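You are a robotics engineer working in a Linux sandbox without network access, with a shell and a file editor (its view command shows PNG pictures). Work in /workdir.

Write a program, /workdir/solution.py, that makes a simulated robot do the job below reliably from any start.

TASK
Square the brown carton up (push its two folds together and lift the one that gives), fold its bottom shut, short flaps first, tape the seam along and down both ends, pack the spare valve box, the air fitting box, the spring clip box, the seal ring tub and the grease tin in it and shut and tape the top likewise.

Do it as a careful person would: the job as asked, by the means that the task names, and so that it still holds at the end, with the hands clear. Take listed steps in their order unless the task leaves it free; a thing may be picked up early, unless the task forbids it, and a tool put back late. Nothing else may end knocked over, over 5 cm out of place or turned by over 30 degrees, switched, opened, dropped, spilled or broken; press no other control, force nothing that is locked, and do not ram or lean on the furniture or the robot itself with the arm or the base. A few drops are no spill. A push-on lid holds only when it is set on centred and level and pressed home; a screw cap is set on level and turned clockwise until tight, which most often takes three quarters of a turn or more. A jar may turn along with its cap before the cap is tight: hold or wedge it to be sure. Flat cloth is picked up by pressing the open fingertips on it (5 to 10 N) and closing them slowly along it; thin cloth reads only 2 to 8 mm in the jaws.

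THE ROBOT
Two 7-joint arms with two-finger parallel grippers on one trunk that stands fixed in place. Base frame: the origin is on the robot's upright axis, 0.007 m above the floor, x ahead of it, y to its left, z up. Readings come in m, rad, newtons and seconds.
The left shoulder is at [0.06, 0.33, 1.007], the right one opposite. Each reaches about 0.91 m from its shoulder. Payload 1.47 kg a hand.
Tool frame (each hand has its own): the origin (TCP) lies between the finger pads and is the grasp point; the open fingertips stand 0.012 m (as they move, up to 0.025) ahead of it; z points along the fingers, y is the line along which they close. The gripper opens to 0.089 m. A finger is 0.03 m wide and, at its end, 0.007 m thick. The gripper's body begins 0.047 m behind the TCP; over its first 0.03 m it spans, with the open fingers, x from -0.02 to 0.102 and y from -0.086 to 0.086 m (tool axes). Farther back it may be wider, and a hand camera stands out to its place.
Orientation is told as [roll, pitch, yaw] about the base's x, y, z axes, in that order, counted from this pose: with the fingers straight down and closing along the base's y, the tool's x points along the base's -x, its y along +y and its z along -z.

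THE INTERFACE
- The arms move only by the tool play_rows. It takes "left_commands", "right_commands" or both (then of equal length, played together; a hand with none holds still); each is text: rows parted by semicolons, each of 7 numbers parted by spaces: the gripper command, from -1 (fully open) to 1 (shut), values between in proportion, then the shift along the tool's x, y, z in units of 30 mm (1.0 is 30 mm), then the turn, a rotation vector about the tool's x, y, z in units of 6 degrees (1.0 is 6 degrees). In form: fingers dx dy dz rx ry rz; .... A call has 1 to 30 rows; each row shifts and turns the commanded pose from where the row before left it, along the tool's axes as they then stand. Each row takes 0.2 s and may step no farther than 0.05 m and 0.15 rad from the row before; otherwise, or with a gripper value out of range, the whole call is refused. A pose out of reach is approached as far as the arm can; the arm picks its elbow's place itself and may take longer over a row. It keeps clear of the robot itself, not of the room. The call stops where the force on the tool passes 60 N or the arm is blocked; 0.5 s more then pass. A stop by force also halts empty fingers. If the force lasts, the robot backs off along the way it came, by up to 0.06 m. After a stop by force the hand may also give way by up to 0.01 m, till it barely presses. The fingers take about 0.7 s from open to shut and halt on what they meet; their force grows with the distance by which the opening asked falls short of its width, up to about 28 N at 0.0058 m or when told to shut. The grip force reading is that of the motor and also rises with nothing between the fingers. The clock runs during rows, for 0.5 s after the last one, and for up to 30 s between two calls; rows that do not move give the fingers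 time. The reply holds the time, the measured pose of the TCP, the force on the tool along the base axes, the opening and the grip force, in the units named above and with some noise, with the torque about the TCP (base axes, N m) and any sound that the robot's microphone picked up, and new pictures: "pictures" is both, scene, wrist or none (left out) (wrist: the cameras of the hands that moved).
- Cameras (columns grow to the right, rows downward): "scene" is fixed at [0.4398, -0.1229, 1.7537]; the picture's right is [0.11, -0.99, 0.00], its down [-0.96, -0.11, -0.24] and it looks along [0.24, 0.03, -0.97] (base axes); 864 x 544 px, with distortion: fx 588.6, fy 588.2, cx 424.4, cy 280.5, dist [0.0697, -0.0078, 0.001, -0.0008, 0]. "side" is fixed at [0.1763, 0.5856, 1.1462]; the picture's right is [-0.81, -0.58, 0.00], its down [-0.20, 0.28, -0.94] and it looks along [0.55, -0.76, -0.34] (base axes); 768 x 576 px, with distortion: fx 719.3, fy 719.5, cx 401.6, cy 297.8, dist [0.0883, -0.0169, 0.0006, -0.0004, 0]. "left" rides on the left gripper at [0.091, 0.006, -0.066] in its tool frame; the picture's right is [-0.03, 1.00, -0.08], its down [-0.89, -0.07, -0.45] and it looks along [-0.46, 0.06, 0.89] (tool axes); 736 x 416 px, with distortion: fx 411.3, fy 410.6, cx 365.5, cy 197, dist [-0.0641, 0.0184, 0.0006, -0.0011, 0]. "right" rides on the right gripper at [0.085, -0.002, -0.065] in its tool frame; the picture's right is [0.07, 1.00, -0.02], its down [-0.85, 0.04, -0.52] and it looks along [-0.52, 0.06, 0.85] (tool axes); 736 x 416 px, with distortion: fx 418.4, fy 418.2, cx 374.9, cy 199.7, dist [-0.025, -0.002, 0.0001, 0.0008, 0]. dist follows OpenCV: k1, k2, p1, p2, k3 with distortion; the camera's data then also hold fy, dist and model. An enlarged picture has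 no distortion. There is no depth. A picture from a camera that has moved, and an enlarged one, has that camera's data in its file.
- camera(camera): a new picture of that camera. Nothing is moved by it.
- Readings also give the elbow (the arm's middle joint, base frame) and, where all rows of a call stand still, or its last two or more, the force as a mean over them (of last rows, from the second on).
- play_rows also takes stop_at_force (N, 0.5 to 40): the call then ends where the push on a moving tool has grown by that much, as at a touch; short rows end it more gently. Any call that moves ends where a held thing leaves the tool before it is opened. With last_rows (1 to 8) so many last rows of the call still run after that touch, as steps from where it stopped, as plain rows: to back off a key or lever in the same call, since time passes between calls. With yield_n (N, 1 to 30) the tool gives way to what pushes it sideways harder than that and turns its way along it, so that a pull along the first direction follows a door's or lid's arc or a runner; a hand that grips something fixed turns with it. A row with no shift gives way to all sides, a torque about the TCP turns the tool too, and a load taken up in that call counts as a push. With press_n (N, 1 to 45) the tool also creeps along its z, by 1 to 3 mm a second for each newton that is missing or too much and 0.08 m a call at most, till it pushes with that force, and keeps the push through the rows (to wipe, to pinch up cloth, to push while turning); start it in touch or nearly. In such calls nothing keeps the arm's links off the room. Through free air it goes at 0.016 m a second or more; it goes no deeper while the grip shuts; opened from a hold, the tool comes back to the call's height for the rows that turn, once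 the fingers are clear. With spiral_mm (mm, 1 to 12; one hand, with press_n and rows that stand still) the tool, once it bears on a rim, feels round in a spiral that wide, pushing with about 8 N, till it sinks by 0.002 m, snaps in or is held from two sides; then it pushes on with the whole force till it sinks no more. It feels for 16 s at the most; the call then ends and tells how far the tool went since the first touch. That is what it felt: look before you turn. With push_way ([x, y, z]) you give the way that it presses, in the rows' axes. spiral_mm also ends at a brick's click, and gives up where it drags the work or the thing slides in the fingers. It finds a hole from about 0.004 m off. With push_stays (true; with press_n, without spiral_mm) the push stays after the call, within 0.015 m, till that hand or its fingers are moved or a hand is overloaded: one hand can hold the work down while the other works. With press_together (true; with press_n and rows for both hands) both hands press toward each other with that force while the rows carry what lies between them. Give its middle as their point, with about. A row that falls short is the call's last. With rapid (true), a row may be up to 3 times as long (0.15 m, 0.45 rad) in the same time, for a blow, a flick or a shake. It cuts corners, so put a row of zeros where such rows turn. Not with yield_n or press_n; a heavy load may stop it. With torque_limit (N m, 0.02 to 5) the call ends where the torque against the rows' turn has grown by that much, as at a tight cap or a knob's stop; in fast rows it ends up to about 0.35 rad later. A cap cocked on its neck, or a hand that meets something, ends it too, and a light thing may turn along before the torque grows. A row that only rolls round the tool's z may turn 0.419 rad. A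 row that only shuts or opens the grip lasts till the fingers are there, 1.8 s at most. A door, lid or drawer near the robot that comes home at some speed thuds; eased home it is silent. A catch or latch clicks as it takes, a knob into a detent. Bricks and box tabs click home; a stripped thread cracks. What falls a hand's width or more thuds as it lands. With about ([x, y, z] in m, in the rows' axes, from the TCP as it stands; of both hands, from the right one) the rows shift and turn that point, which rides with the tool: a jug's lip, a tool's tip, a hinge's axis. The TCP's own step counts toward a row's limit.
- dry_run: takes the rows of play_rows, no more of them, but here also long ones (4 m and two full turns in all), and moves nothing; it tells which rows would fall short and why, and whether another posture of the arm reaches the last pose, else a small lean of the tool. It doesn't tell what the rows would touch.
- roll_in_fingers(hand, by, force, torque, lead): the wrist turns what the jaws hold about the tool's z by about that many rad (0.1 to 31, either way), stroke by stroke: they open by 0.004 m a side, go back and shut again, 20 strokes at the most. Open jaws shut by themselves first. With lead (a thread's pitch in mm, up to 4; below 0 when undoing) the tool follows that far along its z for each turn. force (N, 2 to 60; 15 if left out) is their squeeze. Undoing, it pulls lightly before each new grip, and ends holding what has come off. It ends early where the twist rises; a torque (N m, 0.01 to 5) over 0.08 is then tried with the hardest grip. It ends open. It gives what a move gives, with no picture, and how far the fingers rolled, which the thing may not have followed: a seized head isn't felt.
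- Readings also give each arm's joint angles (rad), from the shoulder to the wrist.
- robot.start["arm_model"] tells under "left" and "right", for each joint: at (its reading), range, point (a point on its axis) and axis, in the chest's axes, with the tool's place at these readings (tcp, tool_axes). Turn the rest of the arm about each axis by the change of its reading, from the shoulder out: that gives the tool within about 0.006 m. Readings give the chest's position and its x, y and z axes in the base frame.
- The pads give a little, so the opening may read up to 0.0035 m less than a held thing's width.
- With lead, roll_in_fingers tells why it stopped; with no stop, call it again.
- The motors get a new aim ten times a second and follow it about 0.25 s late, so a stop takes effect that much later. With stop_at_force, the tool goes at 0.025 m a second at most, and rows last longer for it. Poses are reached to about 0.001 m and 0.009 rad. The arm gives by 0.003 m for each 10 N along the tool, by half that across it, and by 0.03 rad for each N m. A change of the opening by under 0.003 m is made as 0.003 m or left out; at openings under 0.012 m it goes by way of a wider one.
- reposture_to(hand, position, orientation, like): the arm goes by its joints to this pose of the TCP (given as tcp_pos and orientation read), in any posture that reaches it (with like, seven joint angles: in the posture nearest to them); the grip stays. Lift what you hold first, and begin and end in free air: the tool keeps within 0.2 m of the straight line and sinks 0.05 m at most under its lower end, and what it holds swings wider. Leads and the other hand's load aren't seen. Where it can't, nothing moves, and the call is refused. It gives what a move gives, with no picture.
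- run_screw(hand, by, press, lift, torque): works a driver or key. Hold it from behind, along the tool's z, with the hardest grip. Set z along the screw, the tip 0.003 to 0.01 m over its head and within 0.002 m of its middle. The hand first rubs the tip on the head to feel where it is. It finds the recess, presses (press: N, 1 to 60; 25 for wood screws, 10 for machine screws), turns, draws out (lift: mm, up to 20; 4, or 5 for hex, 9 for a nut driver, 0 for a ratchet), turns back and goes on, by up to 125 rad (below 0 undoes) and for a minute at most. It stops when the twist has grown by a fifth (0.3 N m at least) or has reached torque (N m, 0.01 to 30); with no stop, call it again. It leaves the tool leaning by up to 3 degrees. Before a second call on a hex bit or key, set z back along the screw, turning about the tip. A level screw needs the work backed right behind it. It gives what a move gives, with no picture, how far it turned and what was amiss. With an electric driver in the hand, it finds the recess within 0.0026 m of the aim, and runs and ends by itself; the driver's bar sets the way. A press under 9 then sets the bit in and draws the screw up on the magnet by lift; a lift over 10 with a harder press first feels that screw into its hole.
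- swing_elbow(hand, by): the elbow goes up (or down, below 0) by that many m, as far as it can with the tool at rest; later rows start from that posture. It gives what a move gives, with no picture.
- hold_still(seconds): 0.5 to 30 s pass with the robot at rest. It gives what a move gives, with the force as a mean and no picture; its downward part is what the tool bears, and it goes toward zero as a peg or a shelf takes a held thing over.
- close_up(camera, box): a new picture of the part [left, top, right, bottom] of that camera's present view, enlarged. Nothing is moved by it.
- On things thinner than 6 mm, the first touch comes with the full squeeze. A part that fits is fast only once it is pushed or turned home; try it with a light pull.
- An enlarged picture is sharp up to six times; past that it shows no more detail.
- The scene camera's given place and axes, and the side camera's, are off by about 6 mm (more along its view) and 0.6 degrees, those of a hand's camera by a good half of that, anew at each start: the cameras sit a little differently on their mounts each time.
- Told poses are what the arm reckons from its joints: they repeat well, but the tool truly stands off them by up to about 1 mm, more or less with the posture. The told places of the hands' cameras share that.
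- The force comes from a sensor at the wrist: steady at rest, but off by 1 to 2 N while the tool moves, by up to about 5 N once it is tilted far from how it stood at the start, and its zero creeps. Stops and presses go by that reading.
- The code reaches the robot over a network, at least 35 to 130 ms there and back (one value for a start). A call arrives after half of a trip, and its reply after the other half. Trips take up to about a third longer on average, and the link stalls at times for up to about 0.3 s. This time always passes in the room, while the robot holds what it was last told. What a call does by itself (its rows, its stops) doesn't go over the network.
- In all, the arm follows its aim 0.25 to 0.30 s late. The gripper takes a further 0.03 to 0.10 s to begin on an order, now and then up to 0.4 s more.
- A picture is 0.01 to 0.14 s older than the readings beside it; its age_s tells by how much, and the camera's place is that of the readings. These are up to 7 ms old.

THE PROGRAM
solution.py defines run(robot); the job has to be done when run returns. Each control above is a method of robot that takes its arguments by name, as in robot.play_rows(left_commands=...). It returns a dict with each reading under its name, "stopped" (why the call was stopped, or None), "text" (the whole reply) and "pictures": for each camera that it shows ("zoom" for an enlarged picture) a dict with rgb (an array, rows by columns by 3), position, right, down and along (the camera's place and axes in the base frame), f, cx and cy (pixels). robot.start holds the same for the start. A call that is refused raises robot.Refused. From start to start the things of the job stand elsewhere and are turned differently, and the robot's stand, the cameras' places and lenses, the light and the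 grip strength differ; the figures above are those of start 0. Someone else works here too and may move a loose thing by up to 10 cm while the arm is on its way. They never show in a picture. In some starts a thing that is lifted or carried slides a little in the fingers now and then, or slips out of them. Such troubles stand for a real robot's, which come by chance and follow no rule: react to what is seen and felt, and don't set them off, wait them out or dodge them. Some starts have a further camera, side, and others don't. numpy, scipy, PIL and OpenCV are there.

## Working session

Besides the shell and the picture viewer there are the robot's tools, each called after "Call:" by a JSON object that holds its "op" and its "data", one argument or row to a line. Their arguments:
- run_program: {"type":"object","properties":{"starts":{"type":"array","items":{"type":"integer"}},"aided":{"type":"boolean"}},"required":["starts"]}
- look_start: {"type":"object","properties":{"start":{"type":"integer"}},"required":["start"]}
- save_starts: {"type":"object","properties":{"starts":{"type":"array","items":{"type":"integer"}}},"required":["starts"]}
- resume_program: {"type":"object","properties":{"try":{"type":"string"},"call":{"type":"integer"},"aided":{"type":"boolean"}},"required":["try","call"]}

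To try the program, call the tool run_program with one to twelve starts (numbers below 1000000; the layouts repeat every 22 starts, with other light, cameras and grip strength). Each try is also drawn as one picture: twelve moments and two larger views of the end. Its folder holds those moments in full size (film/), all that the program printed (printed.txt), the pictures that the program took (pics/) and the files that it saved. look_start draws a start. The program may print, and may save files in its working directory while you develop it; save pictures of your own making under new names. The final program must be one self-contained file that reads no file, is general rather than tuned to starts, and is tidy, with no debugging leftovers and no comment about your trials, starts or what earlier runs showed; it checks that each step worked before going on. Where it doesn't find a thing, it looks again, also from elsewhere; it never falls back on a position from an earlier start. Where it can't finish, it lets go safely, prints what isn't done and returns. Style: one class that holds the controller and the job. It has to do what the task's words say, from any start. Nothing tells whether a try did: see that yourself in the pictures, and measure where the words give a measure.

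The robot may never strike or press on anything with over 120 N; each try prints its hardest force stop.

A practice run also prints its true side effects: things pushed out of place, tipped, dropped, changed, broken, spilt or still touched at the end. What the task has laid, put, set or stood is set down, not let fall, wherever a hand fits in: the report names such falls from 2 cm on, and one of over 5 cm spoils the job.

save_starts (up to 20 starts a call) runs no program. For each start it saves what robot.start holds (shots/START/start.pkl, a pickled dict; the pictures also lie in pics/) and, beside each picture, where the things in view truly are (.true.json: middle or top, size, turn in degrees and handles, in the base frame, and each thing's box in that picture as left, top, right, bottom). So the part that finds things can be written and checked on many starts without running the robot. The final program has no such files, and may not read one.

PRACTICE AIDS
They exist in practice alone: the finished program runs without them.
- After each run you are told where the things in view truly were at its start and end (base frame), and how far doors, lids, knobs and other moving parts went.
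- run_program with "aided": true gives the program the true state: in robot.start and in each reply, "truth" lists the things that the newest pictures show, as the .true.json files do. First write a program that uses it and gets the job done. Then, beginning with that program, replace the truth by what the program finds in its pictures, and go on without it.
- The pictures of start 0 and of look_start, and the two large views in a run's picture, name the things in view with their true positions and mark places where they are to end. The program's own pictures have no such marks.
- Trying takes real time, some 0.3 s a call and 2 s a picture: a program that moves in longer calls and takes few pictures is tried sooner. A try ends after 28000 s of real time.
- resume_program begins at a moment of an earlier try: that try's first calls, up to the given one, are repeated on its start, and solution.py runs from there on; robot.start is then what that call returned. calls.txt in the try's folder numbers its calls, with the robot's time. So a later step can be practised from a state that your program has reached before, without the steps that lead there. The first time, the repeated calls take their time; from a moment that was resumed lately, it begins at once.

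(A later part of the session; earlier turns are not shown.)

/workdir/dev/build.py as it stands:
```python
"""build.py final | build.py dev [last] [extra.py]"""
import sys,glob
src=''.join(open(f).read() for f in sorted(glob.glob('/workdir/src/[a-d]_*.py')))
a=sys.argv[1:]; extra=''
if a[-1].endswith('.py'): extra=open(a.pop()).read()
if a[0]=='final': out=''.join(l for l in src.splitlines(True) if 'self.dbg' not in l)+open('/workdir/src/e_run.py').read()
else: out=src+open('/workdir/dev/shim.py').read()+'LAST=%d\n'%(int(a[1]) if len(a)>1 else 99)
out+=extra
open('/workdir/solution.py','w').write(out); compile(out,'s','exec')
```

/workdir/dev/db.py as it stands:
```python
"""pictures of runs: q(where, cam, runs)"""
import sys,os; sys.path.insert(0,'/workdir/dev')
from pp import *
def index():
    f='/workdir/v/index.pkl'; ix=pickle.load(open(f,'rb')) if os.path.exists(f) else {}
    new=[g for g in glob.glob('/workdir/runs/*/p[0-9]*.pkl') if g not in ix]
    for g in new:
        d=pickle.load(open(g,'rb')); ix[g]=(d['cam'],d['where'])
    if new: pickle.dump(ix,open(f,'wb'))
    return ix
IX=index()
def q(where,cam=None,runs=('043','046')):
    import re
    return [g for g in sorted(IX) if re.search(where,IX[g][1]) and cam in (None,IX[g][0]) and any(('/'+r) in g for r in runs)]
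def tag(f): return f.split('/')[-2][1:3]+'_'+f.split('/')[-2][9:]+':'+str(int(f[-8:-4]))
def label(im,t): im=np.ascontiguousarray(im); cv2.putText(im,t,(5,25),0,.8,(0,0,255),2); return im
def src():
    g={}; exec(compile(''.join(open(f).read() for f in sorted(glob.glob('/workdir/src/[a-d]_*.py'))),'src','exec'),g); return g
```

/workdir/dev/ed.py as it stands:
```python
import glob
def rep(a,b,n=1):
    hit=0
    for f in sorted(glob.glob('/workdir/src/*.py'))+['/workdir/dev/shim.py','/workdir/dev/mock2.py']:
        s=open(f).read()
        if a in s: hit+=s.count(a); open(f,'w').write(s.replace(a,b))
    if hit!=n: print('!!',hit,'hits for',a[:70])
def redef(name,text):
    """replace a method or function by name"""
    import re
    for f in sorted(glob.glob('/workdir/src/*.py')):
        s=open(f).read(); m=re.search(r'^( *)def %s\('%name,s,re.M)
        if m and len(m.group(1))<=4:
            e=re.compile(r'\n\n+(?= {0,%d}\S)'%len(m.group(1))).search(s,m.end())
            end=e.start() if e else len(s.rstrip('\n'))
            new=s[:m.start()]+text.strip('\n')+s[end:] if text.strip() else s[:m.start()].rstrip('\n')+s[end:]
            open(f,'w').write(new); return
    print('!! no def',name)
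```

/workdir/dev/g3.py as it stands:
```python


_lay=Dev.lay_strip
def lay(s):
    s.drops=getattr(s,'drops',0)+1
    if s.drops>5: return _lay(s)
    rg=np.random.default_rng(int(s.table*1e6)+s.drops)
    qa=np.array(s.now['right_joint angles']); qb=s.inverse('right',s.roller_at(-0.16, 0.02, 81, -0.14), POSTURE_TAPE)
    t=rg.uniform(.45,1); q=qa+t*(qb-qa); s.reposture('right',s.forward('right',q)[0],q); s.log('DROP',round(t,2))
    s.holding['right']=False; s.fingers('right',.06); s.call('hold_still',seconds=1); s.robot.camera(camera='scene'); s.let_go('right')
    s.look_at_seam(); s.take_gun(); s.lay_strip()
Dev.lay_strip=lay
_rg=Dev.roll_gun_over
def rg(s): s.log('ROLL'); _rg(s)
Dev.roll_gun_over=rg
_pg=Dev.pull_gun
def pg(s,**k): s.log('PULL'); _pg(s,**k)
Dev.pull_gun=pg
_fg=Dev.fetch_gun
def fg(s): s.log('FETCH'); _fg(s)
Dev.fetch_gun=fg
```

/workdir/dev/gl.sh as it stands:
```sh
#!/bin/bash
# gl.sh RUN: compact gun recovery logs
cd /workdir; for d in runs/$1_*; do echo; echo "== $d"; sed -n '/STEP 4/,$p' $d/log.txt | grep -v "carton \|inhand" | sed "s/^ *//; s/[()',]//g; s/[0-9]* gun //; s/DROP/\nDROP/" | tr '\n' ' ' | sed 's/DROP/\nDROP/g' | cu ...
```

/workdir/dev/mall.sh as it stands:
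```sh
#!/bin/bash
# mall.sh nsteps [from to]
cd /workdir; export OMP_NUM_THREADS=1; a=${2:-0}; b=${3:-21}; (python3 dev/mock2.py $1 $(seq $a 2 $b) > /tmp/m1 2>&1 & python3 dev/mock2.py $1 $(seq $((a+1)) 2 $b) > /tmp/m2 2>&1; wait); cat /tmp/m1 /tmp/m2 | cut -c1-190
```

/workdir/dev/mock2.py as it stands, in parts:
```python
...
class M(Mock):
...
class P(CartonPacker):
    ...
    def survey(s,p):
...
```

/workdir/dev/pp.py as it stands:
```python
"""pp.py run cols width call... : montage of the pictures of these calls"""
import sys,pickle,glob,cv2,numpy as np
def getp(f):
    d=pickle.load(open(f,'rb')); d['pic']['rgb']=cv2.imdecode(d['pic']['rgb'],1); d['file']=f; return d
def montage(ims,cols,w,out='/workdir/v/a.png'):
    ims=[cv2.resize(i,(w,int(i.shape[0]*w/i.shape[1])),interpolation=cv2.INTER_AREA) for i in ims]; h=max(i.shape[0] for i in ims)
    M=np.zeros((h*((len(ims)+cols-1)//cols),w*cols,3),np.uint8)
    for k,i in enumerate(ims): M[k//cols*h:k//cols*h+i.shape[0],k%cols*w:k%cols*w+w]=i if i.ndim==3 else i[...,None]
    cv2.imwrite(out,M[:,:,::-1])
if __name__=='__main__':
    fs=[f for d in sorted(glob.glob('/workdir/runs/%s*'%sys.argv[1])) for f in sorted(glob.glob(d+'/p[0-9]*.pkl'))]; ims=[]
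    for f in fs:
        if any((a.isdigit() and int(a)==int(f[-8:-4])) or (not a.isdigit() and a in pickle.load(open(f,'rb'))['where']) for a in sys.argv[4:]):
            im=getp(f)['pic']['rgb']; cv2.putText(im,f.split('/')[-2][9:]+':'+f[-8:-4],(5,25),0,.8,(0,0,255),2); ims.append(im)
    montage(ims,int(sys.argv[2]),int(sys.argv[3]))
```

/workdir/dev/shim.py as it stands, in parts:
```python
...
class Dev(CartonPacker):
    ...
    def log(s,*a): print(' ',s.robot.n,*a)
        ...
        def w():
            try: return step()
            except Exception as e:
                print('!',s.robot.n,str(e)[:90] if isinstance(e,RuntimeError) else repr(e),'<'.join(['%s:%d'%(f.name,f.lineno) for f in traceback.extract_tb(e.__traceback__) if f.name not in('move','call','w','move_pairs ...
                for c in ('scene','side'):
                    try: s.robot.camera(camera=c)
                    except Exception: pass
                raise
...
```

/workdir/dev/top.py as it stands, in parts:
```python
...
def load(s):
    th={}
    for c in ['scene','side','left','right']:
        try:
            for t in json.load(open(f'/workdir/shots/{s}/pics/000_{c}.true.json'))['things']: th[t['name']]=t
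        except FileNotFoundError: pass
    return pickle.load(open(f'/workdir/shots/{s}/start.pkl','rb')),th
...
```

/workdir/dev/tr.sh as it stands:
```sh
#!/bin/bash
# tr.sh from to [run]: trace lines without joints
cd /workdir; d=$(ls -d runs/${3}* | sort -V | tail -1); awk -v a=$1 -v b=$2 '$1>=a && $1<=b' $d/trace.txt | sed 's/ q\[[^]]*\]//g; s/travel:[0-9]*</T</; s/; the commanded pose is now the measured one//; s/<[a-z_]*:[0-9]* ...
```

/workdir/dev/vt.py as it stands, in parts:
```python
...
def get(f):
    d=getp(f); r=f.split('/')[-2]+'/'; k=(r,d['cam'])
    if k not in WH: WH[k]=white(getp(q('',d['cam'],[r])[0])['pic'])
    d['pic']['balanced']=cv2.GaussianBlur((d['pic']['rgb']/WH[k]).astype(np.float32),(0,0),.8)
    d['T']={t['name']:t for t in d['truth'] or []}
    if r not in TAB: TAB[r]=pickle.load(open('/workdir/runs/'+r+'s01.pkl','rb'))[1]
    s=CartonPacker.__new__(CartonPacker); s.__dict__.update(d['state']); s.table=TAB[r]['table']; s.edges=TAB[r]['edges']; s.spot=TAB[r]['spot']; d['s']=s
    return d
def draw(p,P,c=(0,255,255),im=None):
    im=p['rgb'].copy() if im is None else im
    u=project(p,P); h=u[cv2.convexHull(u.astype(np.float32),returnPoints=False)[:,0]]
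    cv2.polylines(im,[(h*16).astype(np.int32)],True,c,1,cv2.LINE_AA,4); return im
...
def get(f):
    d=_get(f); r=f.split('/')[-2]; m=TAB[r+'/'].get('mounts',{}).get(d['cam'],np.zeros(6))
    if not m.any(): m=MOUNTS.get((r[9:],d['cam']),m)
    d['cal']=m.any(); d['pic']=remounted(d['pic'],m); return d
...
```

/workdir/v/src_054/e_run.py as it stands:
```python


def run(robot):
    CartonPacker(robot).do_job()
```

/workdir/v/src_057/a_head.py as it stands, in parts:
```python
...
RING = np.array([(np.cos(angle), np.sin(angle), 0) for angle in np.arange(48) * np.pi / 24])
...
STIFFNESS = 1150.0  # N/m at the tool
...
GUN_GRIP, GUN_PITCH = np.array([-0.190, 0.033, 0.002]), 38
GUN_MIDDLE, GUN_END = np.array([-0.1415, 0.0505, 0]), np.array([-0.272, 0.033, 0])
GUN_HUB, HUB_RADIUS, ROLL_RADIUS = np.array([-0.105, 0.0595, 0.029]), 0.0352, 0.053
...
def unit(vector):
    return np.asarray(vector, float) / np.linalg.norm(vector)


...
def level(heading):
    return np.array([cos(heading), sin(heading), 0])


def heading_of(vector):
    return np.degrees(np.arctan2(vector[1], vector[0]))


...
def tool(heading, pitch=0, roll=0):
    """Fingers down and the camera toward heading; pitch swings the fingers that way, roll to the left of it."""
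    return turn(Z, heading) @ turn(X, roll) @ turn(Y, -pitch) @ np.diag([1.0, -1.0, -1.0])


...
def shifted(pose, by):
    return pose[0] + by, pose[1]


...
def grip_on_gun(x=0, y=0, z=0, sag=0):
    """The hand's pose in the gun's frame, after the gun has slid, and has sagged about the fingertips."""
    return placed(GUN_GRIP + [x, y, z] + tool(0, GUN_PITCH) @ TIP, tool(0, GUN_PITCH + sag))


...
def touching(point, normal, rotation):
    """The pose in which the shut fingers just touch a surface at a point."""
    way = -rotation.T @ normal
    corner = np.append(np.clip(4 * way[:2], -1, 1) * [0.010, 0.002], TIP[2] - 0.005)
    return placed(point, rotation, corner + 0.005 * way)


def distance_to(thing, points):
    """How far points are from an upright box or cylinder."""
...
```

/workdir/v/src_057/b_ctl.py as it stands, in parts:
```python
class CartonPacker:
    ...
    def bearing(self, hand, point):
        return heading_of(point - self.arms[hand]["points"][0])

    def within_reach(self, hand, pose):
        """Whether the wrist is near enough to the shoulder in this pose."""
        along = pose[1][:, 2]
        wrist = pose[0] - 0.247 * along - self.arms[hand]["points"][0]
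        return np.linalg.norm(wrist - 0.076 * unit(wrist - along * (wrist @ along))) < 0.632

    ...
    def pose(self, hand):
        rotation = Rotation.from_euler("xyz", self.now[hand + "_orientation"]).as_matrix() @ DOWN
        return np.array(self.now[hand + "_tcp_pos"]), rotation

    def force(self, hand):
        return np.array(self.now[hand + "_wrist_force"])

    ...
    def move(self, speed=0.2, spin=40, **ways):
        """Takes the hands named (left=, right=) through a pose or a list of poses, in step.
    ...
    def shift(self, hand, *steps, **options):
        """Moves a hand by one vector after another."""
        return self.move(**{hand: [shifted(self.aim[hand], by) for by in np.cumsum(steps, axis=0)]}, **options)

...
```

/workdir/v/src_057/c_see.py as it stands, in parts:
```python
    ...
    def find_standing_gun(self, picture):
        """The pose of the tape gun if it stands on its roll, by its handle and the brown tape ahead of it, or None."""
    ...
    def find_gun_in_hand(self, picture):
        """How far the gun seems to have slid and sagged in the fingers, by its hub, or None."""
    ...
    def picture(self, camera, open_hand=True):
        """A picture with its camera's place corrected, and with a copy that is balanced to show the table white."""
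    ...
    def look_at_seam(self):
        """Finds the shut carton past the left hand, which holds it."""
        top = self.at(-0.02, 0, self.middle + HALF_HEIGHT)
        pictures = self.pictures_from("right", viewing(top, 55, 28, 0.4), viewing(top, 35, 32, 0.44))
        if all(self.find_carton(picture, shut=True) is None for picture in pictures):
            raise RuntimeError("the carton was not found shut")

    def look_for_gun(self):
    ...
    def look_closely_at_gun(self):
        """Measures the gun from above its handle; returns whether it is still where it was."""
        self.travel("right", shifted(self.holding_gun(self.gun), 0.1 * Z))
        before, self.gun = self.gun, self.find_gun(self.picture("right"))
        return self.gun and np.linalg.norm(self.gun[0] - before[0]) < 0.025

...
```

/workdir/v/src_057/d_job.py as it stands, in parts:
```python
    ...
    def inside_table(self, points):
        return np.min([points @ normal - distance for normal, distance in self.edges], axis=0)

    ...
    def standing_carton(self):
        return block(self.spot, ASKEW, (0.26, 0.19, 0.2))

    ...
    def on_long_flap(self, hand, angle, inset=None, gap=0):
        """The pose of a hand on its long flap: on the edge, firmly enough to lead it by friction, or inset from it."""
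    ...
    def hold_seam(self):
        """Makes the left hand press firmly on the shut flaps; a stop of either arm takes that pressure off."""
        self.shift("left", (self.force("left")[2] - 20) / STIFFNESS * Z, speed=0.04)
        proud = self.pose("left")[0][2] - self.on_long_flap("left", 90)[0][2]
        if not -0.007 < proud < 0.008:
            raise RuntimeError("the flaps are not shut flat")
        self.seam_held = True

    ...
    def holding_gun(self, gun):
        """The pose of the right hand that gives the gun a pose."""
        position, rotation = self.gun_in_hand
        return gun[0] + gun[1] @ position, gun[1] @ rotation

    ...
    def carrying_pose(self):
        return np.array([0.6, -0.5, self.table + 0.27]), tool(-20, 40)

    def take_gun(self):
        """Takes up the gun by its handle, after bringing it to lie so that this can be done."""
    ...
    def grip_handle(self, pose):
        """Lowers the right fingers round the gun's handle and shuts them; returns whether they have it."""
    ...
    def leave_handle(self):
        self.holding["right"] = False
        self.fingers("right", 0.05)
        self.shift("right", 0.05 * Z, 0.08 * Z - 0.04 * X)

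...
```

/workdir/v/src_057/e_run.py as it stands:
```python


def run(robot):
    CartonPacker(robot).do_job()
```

```bash
cd /workdir; cat > /tmp/e.py <<'E'
exec(open('/workdir/dev/ed.py').read())
redef('hold_seam','''    def hold_seam(self):
        """Makes the left hand press firmly on the shut flaps; a stop of either arm takes that pressure off."""
        for _ in range(4):
            self.shift("left", (self.force("left")[2] - 20) / STIFFNESS * Z, speed=0.04)
            offset = self.pose("left")[0] - self.on_long_flap("left", 90)[0]
            if self.force("left")[2] > 16 or offset[2] < -0.007:
                break
        self.seam_held = -0.007 < offset[2] < 0.008 and np.linalg.norm(offset) < 0.032
        if not self.seam_held:
            raise RuntimeError("the flaps are not held shut")
''')
redef('take_gun','''    def take_gun(self):
        """Takes up the gun by its handle, after bringing it to lie so that this can be done."""
        self.gun_in_hand = grip_on_gun()
        for _ in range(10):
            self.look_for_gun()
            remedy = self.remedy_for_gun()
            if remedy:
                remedy()
                if self.seam_held:
                    self.hold_seam()
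                    self.look_at_seam()
            elif self.look_closely_at_gun():
                grip = self.holding_gun(self.gun)
                if self.grip_handle(grip):
                    self.gun_as_gripped = self.find_gun_in_hand(self.picture("right", open_hand=False))
                    if self.gun_as_gripped is not None:
                        self.holding["right"] = True
                        self.shift("right", 0.06 * Z, speed=0.05)
                        self.move(right=[shifted(grip, 0.12 * Z - 0.05 * X), self.carrying_pose()])
                        return
                self.leave_handle()
        raise RuntimeError("the tape gun could not be taken up")

    def remedy_for_gun(self):
        """What has to be done next so that the gun can be taken up as it lies, or None."""
        origin, axes = self.gun
        end, flipped = origin + axes @ GUN_END, axes[2, 2] < 0
        if abs(axes[2, 2]) < 0.5:
            return self.topple_gun
        if flipped and self.inside_table(end) < -0.03 and abs(heading_of(axes[:, 0]) + 8) < 15:
            return self.roll_gun_over
        if (flipped or axes[:, 0] @ level(self.bearing("right", origin + axes @ GUN_GRIP)) < -0.25
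                or np.any(distance_to(self.standing_carton(), [origin, end]) < (0.07, 0.13))):
            return self.fetch_gun
        if not self.within_reach("right", shifted(self.holding_gun(self.gun), 0.05 * Z)):
            return self.pull_gun
        return None
''')
E
python3 /tmp/e.py; python3 - <<'E'
s=open('/workdir/dev/g3.py').read()
s=s.replace("t=rg.uniform(.45,1)","t=rg.uniform(.66,.82)")
s+='''_tg=Dev.topple_gun
def tg(s): s.log('TOPPLE'); _tg(s)
Dev.topple_gun=tg
'''
open('/workdir/dev/g3.py','w').write(s)
E
python3 dev/build.py dev 4 dev/g3.py; dev/mall.sh 10 | grep -v " ok " | cut -c1-200 | head
```

```text
clasp (-0.04, -0.04) clasp (0, 0)    !jump left 3 [-1.34 -0.24  1.81  2.33 -0.94 -0.22  1.08] [-0.78 -0.07  1.29  2.31 -1.13 -0.06  1.17]
   !jump left 4 [-0.78 -0.07  1.29  2.31 -1.13 -0.06  1.17] [ 0.08 -0.14  0.5   2.4  -0.61 -0.01  0.7 ]
clasp (0, 0)    !jump left 4 [-0.22  0.11  0.7   2.19 -1.41  0.01  1.33] [-0.19 -0.04  0.71  2.32 -0.66 -0.03  0.68]
    right hand out of reach row 9 err 0.021 q [ 0.15  0.01  0.37  2.24 -0.71 -0.04  3.03]
5 FAIL tape the top a pose was out of reach ['tape_seam:1591', 'lay_strip:1565', 'roll_on_seam:56', 'roll:59'] t 565 cpu 1 parks 3 0.018 0.08 right roll:1544<roll:59<roll_on_seam:56<lay_stri
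pull valve 0.22 9 FAIL make room a thing lies where the fingers cannot get at it ['make_room:976', 'rearrange:987', 'pull:46', 'pull:1020'] t 66 cpu 0 parks 3 0.316 0.74
clasp (-0.1, -0.1) clasp (0, 0)    !jump left 1 [ 0.07  0.11  0.45  2.17 -1.31  0.02  1.27] [ 0.03 -0.01  0.5   2.27 -0.81  0.01  0.82]
   !jump left 3 [-1.4  -0.19  1.89  2.37 -0.68 -0.22  0.8 ] [-0.79 -0.08  1.29  2.35 -0.89 -0.09  0.93]
   !jump left 4 [-0.79 -0.08  1.29  2.35 -0.89 -0.09  0.93] [ 0.12 -0.13  0.45  2.4  -0.5  -0.02  0.57]
pull clip 0.07 clasp (0, 0)    !jump left 2 [-0.05  0.08  0.56  2.19 -1.04  0.02  1.  ] [-0.05 -0.03  0.61  2.27 -0.47  0.03  0.51]
```

Call:
{"op": "run_program", "data": {
  "starts": [137,146,140]
}}

```text
start 137: the program ran to its end; ended at 487 s after 280 calls; force stops 0; side effects: none; picture: runs/058_start137/film.png
truly, at the start (base frame, m): brown carton middle [0.663, -0.175, 0.756], turned -91.0 degrees; spare valve box middle [0.772, 0.034, 0.773], turned -79.0 degrees; brown carton inside top [0.619, -0.174, 0.842], turned -91.0 degrees; air fitting box middle [0.633, 0.183, 0.771], turned 152.0 degrees; spring clip box middle [0.743, 0.247, 0.769], turned 14.0 degrees; seal ring tub middle [0.865, 0.065, 0.774], turned -72.0 degrees; grease tin middle [0.669, 0.041, 0.771], turned 139.0 degrees; brown carton back bottom flap middle [0.565, -0.343, 0.765], turned to 0.0 degrees (shut 90.0, open 0.0); brown carton front bottom flap middle [0.569, -0.173, 0.756], turned to 0.0 degrees (shut 90.0, open 0.0); brown carton left bottom flap middle [0.574, -0.138, 0.762], turned to 0.0 degrees (shut 90.0, open 0.0); brown carton right bottom flap middle [0.568, -0.378, 0.759], turned to -0.0 degrees (shut 90.0, open 0.0);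 brown carton back wall middle [0.659, -0.345, 0.765], turned to 178.0 degrees (shut 90.0, open 0.0); brown carton left wall middle [0.664, -0.14, 0.762], turned to 2.0 degrees (shut 90.0, open 0.0)
truly, at the end (base frame, m): brown carton middle [0.642, -0.125, 0.89], turned -34.0 degrees; spare valve box middle [0.747, 0.336, 0.773], turned 0.0 degrees; brown carton inside top [0.69, -0.053, 0.935], turned -34.0 degrees; air fitting box middle [0.633, 0.183, 0.771], turned 152.0 degrees; spring clip box middle [0.743, 0.247, 0.769], turned 14.0 degrees; seal ring tub middle [0.792, 0.17, 0.774], turned -66.0 degrees; grease tin middle [0.658, 0.275, 0.771], turned 159.0 degrees; brown carton left bottom flap middle [0.625, -0.01, 0.939], turned to 87.9 degrees (shut 90.0, open 0.0); brown carton back bottom flap middle [0.72, -0.01, 0.967], turned to 52.3 degrees (shut 90.0, open 0.0); brown carton left wall middle [0.589, 0.014, 0.89], turned to 89.3 degrees (shut 90.0, open 0.0)
truly, parts that move: brown carton back bottom flap turns from 90 (shut) to 0 (open) degrees: 0 at the start, 0 to 90.3 on the way, 52.3 at the end; brown carton front bottom flap turns from 90 (shut) to 0 (open) degrees: 0 at the start, -0.9 to 90.3 on the way, 52.3 at the end; brown carton left bottom flap turns from 90 (shut) to 0 (open) degrees: 0 at the start, 0 to 100.6 on the way, 87.9 at the end; brown carton right bottom flap turns from 90 (shut) to 0 (open) degrees: -0 at the start, -0 to 95.6 on the way, 87.9 at the end; brown carton back wall turns from 90 (shut) to 0 (open) degrees: 178 at the start, 45.7 to 178 on the way, 90.7 at the end; brown carton left wall turns from 90 (shut) to 0 (open) degrees: 2 at the start, 2 to 134.3 on the way, 89.3 at the end; brown carton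 right wall turns from 90 (shut) to 0 (open) degrees: 2 at the start, 2 to 90.9 on the way, 89.3 at the end; brown carton right top flap turns from 90 (shut) to 0 (open) degrees: -0 at the start, -0 to -0 on the way, 0 at the end

start 146: the program ran to its end; ended at 681 s after 416 calls; force stops 0; side effects: sp clips was dropped, not set down; spring clip box was let fall 6 cm into its place; picture: runs/058_start146/film.png
truly, at the start (base frame, m): brown carton middle [0.617, -0.271, 0.76], turned -94.0 degrees; spare valve box middle [0.827, -0.103, 0.776], turned -111.0 degrees; brown carton inside top [0.572, -0.267, 0.846], turned -94.0 degrees; air fitting box middle [0.658, -0.043, 0.774], turned -81.0 degrees; spring clip box middle [0.836, 0.005, 0.772], turned -39.0 degrees; seal ring tub middle [0.527, -0.009, 0.779], turned 26.0 degrees; grease tin middle [0.591, 0.156, 0.773], turned 148.0 degrees; brown carton left bottom flap middle [0.53, -0.229, 0.767], turned to 0.0 degrees (shut 90.0, open 0.0); brown carton front bottom flap middle [0.523, -0.264, 0.76], turned to 0.0 degrees (shut 90.0, open 0.0); brown carton back bottom flap middle [0.51, -0.433, 0.769], turned to 0.0 degrees (shut 90.0, open 0.0); brown carton left wall middle [0.62, -0.236, 0.767], turned to 2.0 degrees (shut 90.0, open 0.0); brown carton right bottom flap middle [0.511, -0.468, 0.763], turned to -0.0 degrees (shut 90.0, open 0.0); brown carton back wall middle [0.604, -0.44, 0.769], turned to 178.0 degrees (shut 90.0, open 0.0); brown carton right wall middle [0.601, -0.476, 0.763], turned to 2.0 degrees (shut 90.0, open 0.0); brown carton left top flap middle [0.709, -0.243, 0.767], turned to 0.0 degrees (shut 90.0, open 0.0); brown carton front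 top flap middle [0.71, -0.278, 0.76], turned to 0.0 degrees (shut 90.0, open 0.0)
truly, at the end (base frame, m): brown carton middle [0.573, -0.173, 0.894], turned -33.0 degrees; spare valve box middle [0.686, 0.275, 0.776], turned 175.0 degrees; brown carton inside top [0.619, -0.1, 0.939], turned -33.0 degrees; air fitting box middle [0.775, 0.199, 0.774], turned -10.0 degrees; spring clip box middle [0.761, 0.11, 0.772], turned -17.0 degrees; seal ring tub middle [0.791, 0.291, 0.779], turned 59.0 degrees; grease tin middle [0.591, 0.156, 0.773], turned 148.0 degrees; brown carton back bottom flap middle [0.648, -0.055, 0.972], turned to 51.9 degrees (shut 90.0, open 0.0); brown carton left bottom flap middle [0.553, -0.057, 0.943], turned to 87.4 degrees (shut 90.0, open 0.0); brown carton front bottom flap middle [0.591, -0.144, 0.972], turned to 52.0 degrees (shut 90.0, open 0.0)
truly, parts that move: brown carton left bottom flap turns from 90 (shut) to 0 (open) degrees: 0 at the start, 0 to 98.8 on the way, 87.4 at the end; brown carton front bottom flap turns from 90 (shut) to 0 (open) degrees: 0 at the start, -0.5 to 90.3 on the way, 52 at the end; brown carton back bottom flap turns from 90 (shut) to 0 (open) degrees: 0 at the start, 0 to 90.3 on the way, 51.9 at the end; brown carton left wall turns from 90 (shut) to 0 (open) degrees: 2 at the start, 2 to 109.1 on the way, 89.9 at the end; brown carton right bottom flap turns from 90 (shut) to 0 (open) degrees: -0 at the start, -0 to 95.6 on the way, 87.4 at the end; brown carton back wall turns from 90 (shut) to 0 (open) degrees: 178 at the start, 45 to 178 on the way, 90.1 at the end; brown carton right wall turns from 90 (shut) to 0 (open) degrees: 2 at the start, 2 to 135 on the way, 89.9 at the end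; brown carton left top flap turns from 90 (shut) to 0 (open) degrees: 0 at the start, 0 to 0 on the way, 0 at the end

start 140: the program ran to its end; ended at 717 s after 426 calls; force stops 0; side effects: none; picture: runs/058_start140/film.png
truly, at the start (base frame, m): brown carton middle [0.677, -0.167, 0.768], turned -82.0 degrees; spare valve box middle [0.66, 0.074, 0.787], turned -39.0 degrees; brown carton inside top [0.633, -0.174, 0.855], turned -82.0 degrees; air fitting box middle [0.767, 0.262, 0.785], turned 75.0 degrees; spring clip box middle [0.629, 0.217, 0.783], turned 43.0 degrees; seal ring tub middle [0.82, 0.101, 0.786], turned 9.0 degrees; grease tin middle [0.565, -0.004, 0.783], turned -80.0 degrees; brown carton front bottom flap middle [0.585, -0.181, 0.768], turned to 0.0 degrees (shut 90.0, open 0.0); brown carton left bottom flap middle [0.583, -0.146, 0.775], turned to 0.0 degrees (shut 90.0, open 0.0); brown carton back bottom flap middle [0.61, -0.349, 0.778], turned to 0.0 degrees (shut 90.0, open 0.0); brown carton right bottom flap middle [0.619, -0.383, 0.771], turned to -0.0 degrees (shut 90.0, open 0.0); brown carton left wall middle [0.672, -0.132, 0.775], turned to 2.0 degrees (shut 90.0, open 0.0); brown carton back wall middle [0.702, -0.335, 0.778], turned to 178.0 degrees (shut 90.0, open 0.0); brown carton right wall middle [0.708, -0.37, 0.771], turned to 2.0 degrees (shut 90.0, open 0.0)
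truly, at the end (base frame, m): brown carton middle [0.598, -0.162, 0.903], turned -32.0 degrees; spare valve box middle [0.716, 0.155, 0.787], turned -15.0 degrees; brown carton inside top [0.644, -0.089, 0.948], turned -32.0 degrees; air fitting box middle [0.728, 0.262, 0.785], turned 84.0 degrees; spring clip box middle [0.629, 0.217, 0.783], turned 43.0 degrees; seal ring tub middle [0.82, 0.101, 0.786], turned 9.0 degrees; grease tin middle [0.671, 0.32, 0.783], turned -18.0 degrees; brown carton left bottom flap middle [0.577, -0.047, 0.952], turned to 87.5 degrees (shut 90.0, open 0.0); brown carton back bottom flap middle [0.672, -0.044, 0.98], turned to 52.1 degrees (shut 90.0, open 0.0)
truly, parts that move: brown carton front bottom flap turns from 90 (shut) to 0 (open) degrees: 0 at the start, -1.5 to 90.3 on the way, 52.1 at the end; brown carton left bottom flap turns from 90 (shut) to 0 (open) degrees: 0 at the start, 0 to 101 on the way, 87.5 at the end; brown carton back bottom flap turns from 90 (shut) to 0 (open) degrees: 0 at the start, 0 to 90.3 on the way, 52.1 at the end; brown carton right bottom flap turns from 90 (shut) to 0 (open) degrees: -0 at the start, -0.1 to 96.3 on the way, 87.5 at the end; brown carton left wall turns from 90 (shut) to 0 (open) degrees: 2 at the start, 2 to 103.2 on the way, 89.9 at the end; brown carton back wall turns from 90 (shut) to 0 (open) degrees: 178 at the start, 45 to 178 on the way, 90.1 at the end; brown carton right wall turns from 90 (shut) to 0 (open) degrees: 2 at the start, 2 to 135 on the way, 89.9 at the end; brown carton right top flap turns from 90 (shut) to 0 (open) degrees: -0 at the start, -0 to 1.3 on the way, 1.2 at the end
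```

```bash
cd /workdir; dev/gl.sh 058; grep "leant\|passed its" runs/058*/trace.txt | cut -c1-200
```

```text
== runs/058_start137
STEP 4 tape_seam call 165 t 304 [761 -588] 32 1 [765 -590] 31 1 179  
DROP 0.66 [865 -258] -153 -1 189 FETCH [806 -348] -162 -1 201 FETCH [636 -562] -88 -1 214 FETCH [633 -565] -10 -1 227 ROLL [640 -532] -9 1 [642 -534] -9 1 249  
DROP 0.67 [927 -114] -130 1 258 FETCH ! 258 a thing lies where the fingers cannot get at it hooking:529<fetch_gun:1469<fg:1826 [927 -113] -130 1 264 FETCH ! 264 a thing lies where the fingers cannot get at it hooking:529<fetch_gun:1469<fg:1826 [928 -113] -130 1 270 FETCH ! 270 a thing lies where the fingers cannot get at it hooking:529<fetch_gun:1469<fg:1826 [926 -114] -130 1 276 FETCH ! 276 a thing lies where the fi

== runs/058_start140
STEP 4 tape_seam call 194 t 353 [762 -551] 55 1 199 PULL [732 -535] 17 1 [735 -534] 17 1 222  
DROP 0.7 [757 -424] -160 -1 232 FETCH [610 -511] -95 -1 245 FETCH [612 -514] -6 -1 258 ROLL [618 -477] -4 1 [618 -479] -4 1 280  
DROP 0.76 [780 -221] -133 1 289 FETCH [740 -317] -130 1 301 FETCH [695 -401] -133 1 313 FETCH [610 -517] -51 1 [612 -519] -50 1 335  
DROP 0.77 None None None None None 353 TOPPLE ! 357 something is in the fingers way drag:538<topple_gun:1455<tg:1829 None None None None None 374 TOPPLE ! 378 something is in the fingers way drag:538<topple_gun:1455<tg:1829 None None None None None 395 TOPPLE ! 399 something is in the fingers way drag:538<topple_gun:1455<tg:1829 None None None None None 416 TOPPLE ! 420 something is in the fingers way drag:538<topple

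== runs/058_start146
STEP 4 tape_seam call 233 t 419 [642 -664] -42 1 [641 -665] -41 1 ! 246 what the right hand held has slipped out take_gun:1397<tape_seam:1590 None None None None None 263 TOPPLE None None None None None 284 TOPPLE None None None None None 304 TOPPLE None None None None None 324 TOPPLE None None None None None 344 TOPPLE None None None None None 364 TOPPLE ! 368 something is in the fingers way drag:538<topple_gun:1455
```

```bash
cd /workdir
head -20 runs/058_start146/log.txt | cut -c1-160; grep -n "left the tool\|thud" runs/058_start146/trace.txt | sed 's/ q\[[^]]*\]//g' | cut -c1-220;  (dev/tr.sh 354 357 058_start140; dev/tr.sh 244 247 058_start146; dev/tr.sh 264 270 058_start146) | sed 's/l p\[[^r]* r p/r p/'; python3 - <<'E'
import sys,glob; sys.path.insert(0,'dev')
from vt import *
ims=[]
for f in ['058_start140/p0345','058_start146/p0255','058_start146/p0356','058_start137/p0258']:
    d=get('/workdir/runs/'+f+'.pkl'); g=d['s'].find_standing_gun(d['pic']); im=d['pic']['rgb'].copy()
    if g and '137' not in f:
        P=np.vstack([g[0]+(GUN_HUB*[1,1,z]+ROLL_RADIUS*RING)@g[1].T for z in (-.85,.85)]); im=draw(d['pic'],P); print(f,P.mean(0)*1000,heading_of(g[1][:,0]))
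    ims.append(im)
montage(ims,2,600)
E
```

```text
STEP 0 get_bearings call 0 t 0
  37 sleeve -0.6 [617 -273] 85.7 share 0.88 {}
  44 gun ('[642 -664]', -42, 1)
  44 table 0.7581 [ 0.615  -0.0966  0.7581] [(-6, 0.476), (-96, -0.438)]
STEP 1 make_room call 44 t 65
! 79 what the left hand held has slipped out pick:1037<put_aside:1006<<genexpr>:982
STEP 2 stand_bottom_up call 137 t 208
  141 sleeve 0.5 [617 -273] 85.6 share 0.93 {}
  143 gun ('[641 -664]', -42, 1)
  157 sleeve 1.4 [614 -99] 90.0 share 0.92 {}
  159 gun ('[641 -664]', -42, 1)
  176 sleeve 39.0 [614 -95] 89.9 share 0.85 {}
  193 sleeve 93.3 [614 -95] 90.0 share 0.87 {}
  206 carton -0.5 moved [0.2 -1.0] 0.2 share 0.86
  216 carton -5.6 moved [5.8 -4.0] 0.1 share 0.84
STEP 3 fold_shut call 216 t 380
STEP 4 tape_seam call 233 t 419
  236 carton -1.4 moved [-7.9 4.5] -2.3 share 0.81
  238 gun ('[642 -664]', -42, 1)
  240 gun ('[641 -665]', -41, 1)
79:79 120 pick:1037<put_aside:1006<rearrange:982 l p[829 9 858] F[-2.6 0.8 1.6] o38.9/0 stopped in row 3 (left hand): the held thing left the tool; the commanded pose is now the measured one
82:82 121 let_go:1720 l p[828 9 873] F[-2.5 0.9 1.9] o38.9/0 stopped in row 1 (left hand): the held thing left the tool; the commanded pose is now the measured one
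246:246 440 take_gun:1397<tape_seam:1590 l p[557 -63 973] F[-2.2 1.4 6.0] o0.0/23 r p[599 -500 1030] F[0.2 0.1 -0.5] o0.0/20 heard: thud | stopped in row 7 (right hand): the held thing left the tool; the commanded pose i
354 615 fingers:488 r p[520 -470 1270] F[0.5 0.1 0.2] o19.6/0 
355 617 T r p[774 -293 970] F[0.5 0.6 0.4] o19.6/0 
356 618 drag:535 r p[774 -294 938] F[0.4 0.6 0.3] o19.6/0 
357 620 drag:536 r p[774 -294 917] F[0.7 -0.4 0.8] o19.6/0  TOUCH
244 435 take_gun:1393<tape_seam:1590 right
245 438 take_gun:1396<tape_seam:1590 r p[592 -645 849] F[0.1 0.1 -4.6] o21.9/28 
246 440 take_gun:1397<tape_seam:1590 r p[599 -500 1030] F[0.2 0.1 -0.5] o0.0/20 heard: thud | stopped in row 7 (right hand): the held thing left the tool
247 440  scene
264 461 fingers:488 r p[520 -470 1270] F[0.4 0.1 -0.6] o19.7/0 
265 463 T r p[682 -557 961] F[0.2 0.1 -0.4] o19.7/0 
266 464 drag:535 r p[683 -555 930] F[0.1 0.3 -0.5] o19.7/0 
267 468 drag:536 r p[683 -554 869] F[0.0 0.1 -0.6] o19.7/0 
268 470 drag:540 r p[641 -627 869] F[0.1 0.3 -0.6] o19.7/0 
269 472 drag:541 r p[640 -627 969] F[0.1 -0.2 -0.3] o19.7/0 
270 473 hold_seam:1354 l p[559 -64 970] F[-2.4 2.4 15.1] o0.0/22 
058_start140/p0345 [ 822.38 -330.66  824.95] -126.12819995294758
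058_start146/p0255 [ 644.51 -614.82  815.94] -30.593986660589277
```

View /workdir/v/a.png

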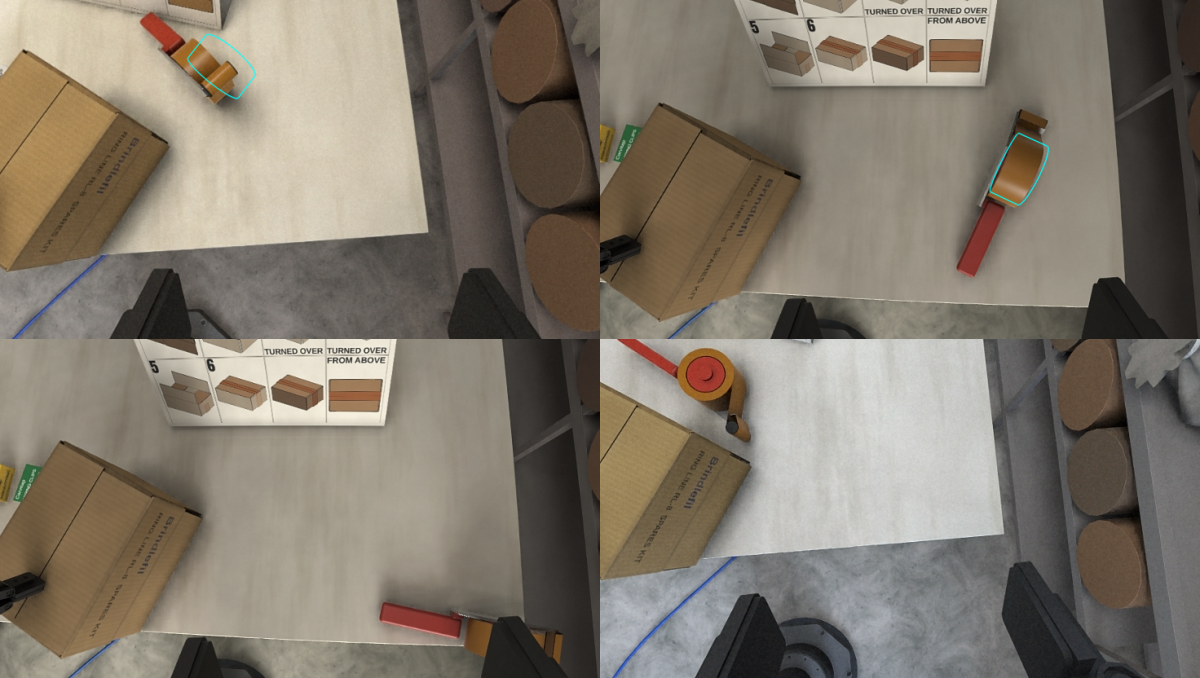

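```bash
cd /workdir; dev/tr.sh 70 96 058_start146 | cut -c1-170; grep -l "left hand held has slipped" runs/0[45]*/log.txt; python3 dev/pp.py 058_start146 2 600 73 80
```

```text
70 107 park:1071 l p[773 200 903] F[-0.3 0.3 0.6] o55.6/0 
71 109 T l p[520 240 1270] F[-1.9 0.0 1.8] o55.6/0 
72 110 fingers:488 l p[520 240 1270] F[-2.0 -0.1 1.4] o88.8/0 
73 110 look_for_items:767<make_room:971 left
74 114 T l p[792 39 874] F[-2.2 0.9 1.6] o88.8/0 
75 114 look_closely:779 left
76 115 pick:1033 l p[829 10 819] F[-2.5 0.8 1.9] o57.5/0 
77 117 pick:1034 l p[829 10 788] F[-2.6 0.7 1.9] o57.5/0 
78 118 fingers:488 l p[829 10 788] F[-2.5 0.7 1.8] o41.6/7 
79 120 pick:1037 l p[829 9 858] F[-2.6 0.8 1.6] o38.9/0 stopped in row 3 (left hand): the held thing left the tool
80 120  scene
81 120  side
82 121 let_go:1720 l p[828 9 873] F[-2.5 0.9 1.9] o38.9/0 stopped in row 1 (left hand): the held thing left the tool
83 123 let_go:1720 l p[828 9 959] F[-2.6 1.0 1.8] o38.9/0 
84 125 T l p[519 240 1270] F[-2.1 0.0 1.3] o38.9/0 
85 126 fingers:488 l p[520 240 1270] F[-2.1 0.0 1.5] o88.3/0 
86 126 look_for_items:767<make_room:971 left
87 129 T l p[792 33 874] F[-2.6 0.6 1.8] o88.3/0 
88 129 look_closely:779 left
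89 131 pick:1033 l p[832 7 820] F[-2.5 0.9 1.7] o57.5/0 
90 133 pick:1034 l p[833 7 788] F[-2.5 0.9 1.9] o57.5/0 
91 134 fingers:488 l p[833 7 788] F[-2.4 0.9 2.0] o41.6/6 
92 135 pick:1037 l p[833 7 859] F[-2.2 0.9 2.1] o41.6/7 
93 137 park:1069 l p[753 112 818] F[-2.4 0.6 2.1] o41.6/6 
94 139 set_down:1060 l p[753 112 788] F[-2.1 0.3 2.2] o41.6/7  TOUCH
95 140 fingers:488 l p[753 112 788] F[-2.3 0.3 1.9] o50.0/0 
96 142 park:1071 l p[753 113 888] F[-2.6 0.6 1.8] o50.0/0 
runs/049_start112/log.txt
runs/049_start116/log.txt
runs/050_start130/log.txt
runs/050_start134/log.txt
runs/051_start128/log.txt
runs/051_start132/log.txt
runs/052_start139/log.txt
runs/052_start151/log.txt
runs/055_start139/log.txt
runs/058_start146/log.txt
```

```bash
cd /workdir; for r in 049_start112 049_start116 050_start130 050_start134 051_start128 051_start132 052_start139 052_start151 055_start139; do echo $r; grep "(left hand): the held" runs/$r/trace.txt | sed 's/ q\[[^]]*\]//g; s/ r p.* o[0-9.]*.[0-9]* / /; s/(left hand).*//; s/<[a-z_]*:[0-9]* / /' | cut -c1-130; done; sed -n '79,83p' runs/058_start146/calls.txt | cut -c1-200
```

```text
049_start112
399 773 put_in:1491<pack_item:1461 l p[540 198 1012] F[0.6 -0.1 -0.8] o43.2/0 heard: thud | stopped in row 5 
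049_start116
423 775 pick:983<pack_item:1460 l p[746 194 872] F[-0.3 -0.5 -0.6] o35.5/0 stopped in row 3 
050_start130
58 83 let_go:1558 l p[587 104 863] F[-0.3 0.2 0.5] o44.9/0 stopped in row 1 
050_start134
88 138 pick:987<put_aside:956 l p[663 -14 873] F[-0.1 -0.2 -0.3] o48.4/0 stopped in row 3 
437 809 put_in:1501<pack_item:1471 l p[683 189 1040] F[-0.1 -0.7 0.3] o47.2/0 heard: thud | stopped in row 5 
440 810 let_go:1558 stopped in row 1 
051_start128
82 133 park:1024<put_aside:967 l p[748 218 870] F[0.1 -0.4 -0.2] o41.5/0 stopped in row 7 
357 668 put_in:1532<pack_item:1502 l p[549 191 1042] F[0.8 -0.5 0.3] o46.9/0 heard: thud | stopped in row 5 
051_start132
344 678 pick:997<pack_item:1501 l p[666 224 860] F[-0.8 0.7 0.2] o47.1/0 stopped in row 3 
052_start139
54 84 park:1032<put_aside:970 l p[727 223 876] F[0.5 0.6 -0.6] o35.5/0 stopped in row 10 
052_start151
381 688 put_in:1549<pack_item:1517 l p[689 190 1035] F[2.1 0.5 0.3] o40.3/0 heard: thud, thud | stopped in row 4 
055_start139
66 99 pick:1012<put_aside:981 l p[541 75 867] F[-0.1 0.1 -0.4] o40.0/0 stopped in row 3 
79 119.8 s play_rows
80 119.9 s camera
81 120.0 s camera
82 121.0 s play_rows
83 122.7 s play_rows
```

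```bash
cd /workdir; cat runs/05[0-3]*/trace.txt | grep " fingers:[0-9]*<grip:" | grep -o "l p[^o]*o[0-9.]*/[0-9]*" | sed 's/.*\///' | sort -n | uniq -c | tr '\n' ';'; ls runs/058_start146 | grep -v "^p0"
```

```text
     78 0;      1 1;      2 3;      2 4;     22 5;     34 6;     32 7;     50 8;     12 9;     14 10;      7 11;      1 17;      1 18;      6 20;      1 21;      4 22;      8 23;     12 24;     12 25;     22 26;      9 27;     26 28;calls.txt
film
film.png
log.txt
pics
printed.txt
solution.py
trace.txt
```

```bash
cd /workdir; grep -n "def hooking" -A11 v/src_051/b_ctl.py; cat > /tmp/t.py <<'E'
import sys; sys.argv=sys.argv[:1]+['0']
exec(open('/workdir/dev/mock2.py').read())
for N in range(22):
    m=M(N); TH=load(N)[1]; s=P(m); s.k=0; s.survey(None)
    for n,it in s.items.items():
        hand='left' if it['foot'][1]>0 else 'right'; top=it['foot']+it['size'][2]*Z; r=[]
        for p in (52,58,64):
            pose=touching(top-.01*Z,Z,tool(s.bearing(hand,top),p)); al=pose[1][:,2]; w=pose[0]-.247*al-s.arms[hand]['points'][0]; r.append(np.linalg.norm(w-.076*unit(w-al*(w@al))))
        if r[1]>.6: print(N,n,it['foot'].round(3),np.round(r,3))
E
python3 /tmp/t.py
```

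```text
198:    def hooking(self, hand, top, to_edge, way):
199-        """The pose from which to drag a thing by a vector: behind its edge or, if that is too far off, on its top."""
200-        aside = abs(sin(self.bearing(hand, top) - heading_of(way)))
201-        behind = top - (to_edge + 0.009 + 0.016 * aside) * unit(way)
202-        poses = [touching(point, Z, tool(self.bearing(hand, point), pitch))
203-                 for point in (behind - 0.007 * Z, top - 0.01 * Z) for pitch in (20, 35, 45, 52, 58)]
204-        return next((pose for pose in poses if self.within_reach(hand, pose)), poses[-1])
205-
206-    def drag(self, hand, pose, way, opening=0.02, press=20):
207-        """Lowers the fingers to a pose and slides a thing by a vector; if they land on it, they press on it."""
208-        self.travel(hand, shifted(pose, 0.09 * Z))
209-        self.opening[hand] = opening
0 spare valve box [0.867 0.066 0.753] [0.609 0.604 0.604]
3 spring clip box [0.85  0.013 0.765] [0.61  0.605 0.605]
5 seal ring tub [0.865 0.065 0.754] [0.606 0.602 0.601]
9 spare valve box [ 0.889 -0.028  0.766] [0.64  0.634 0.633]
```

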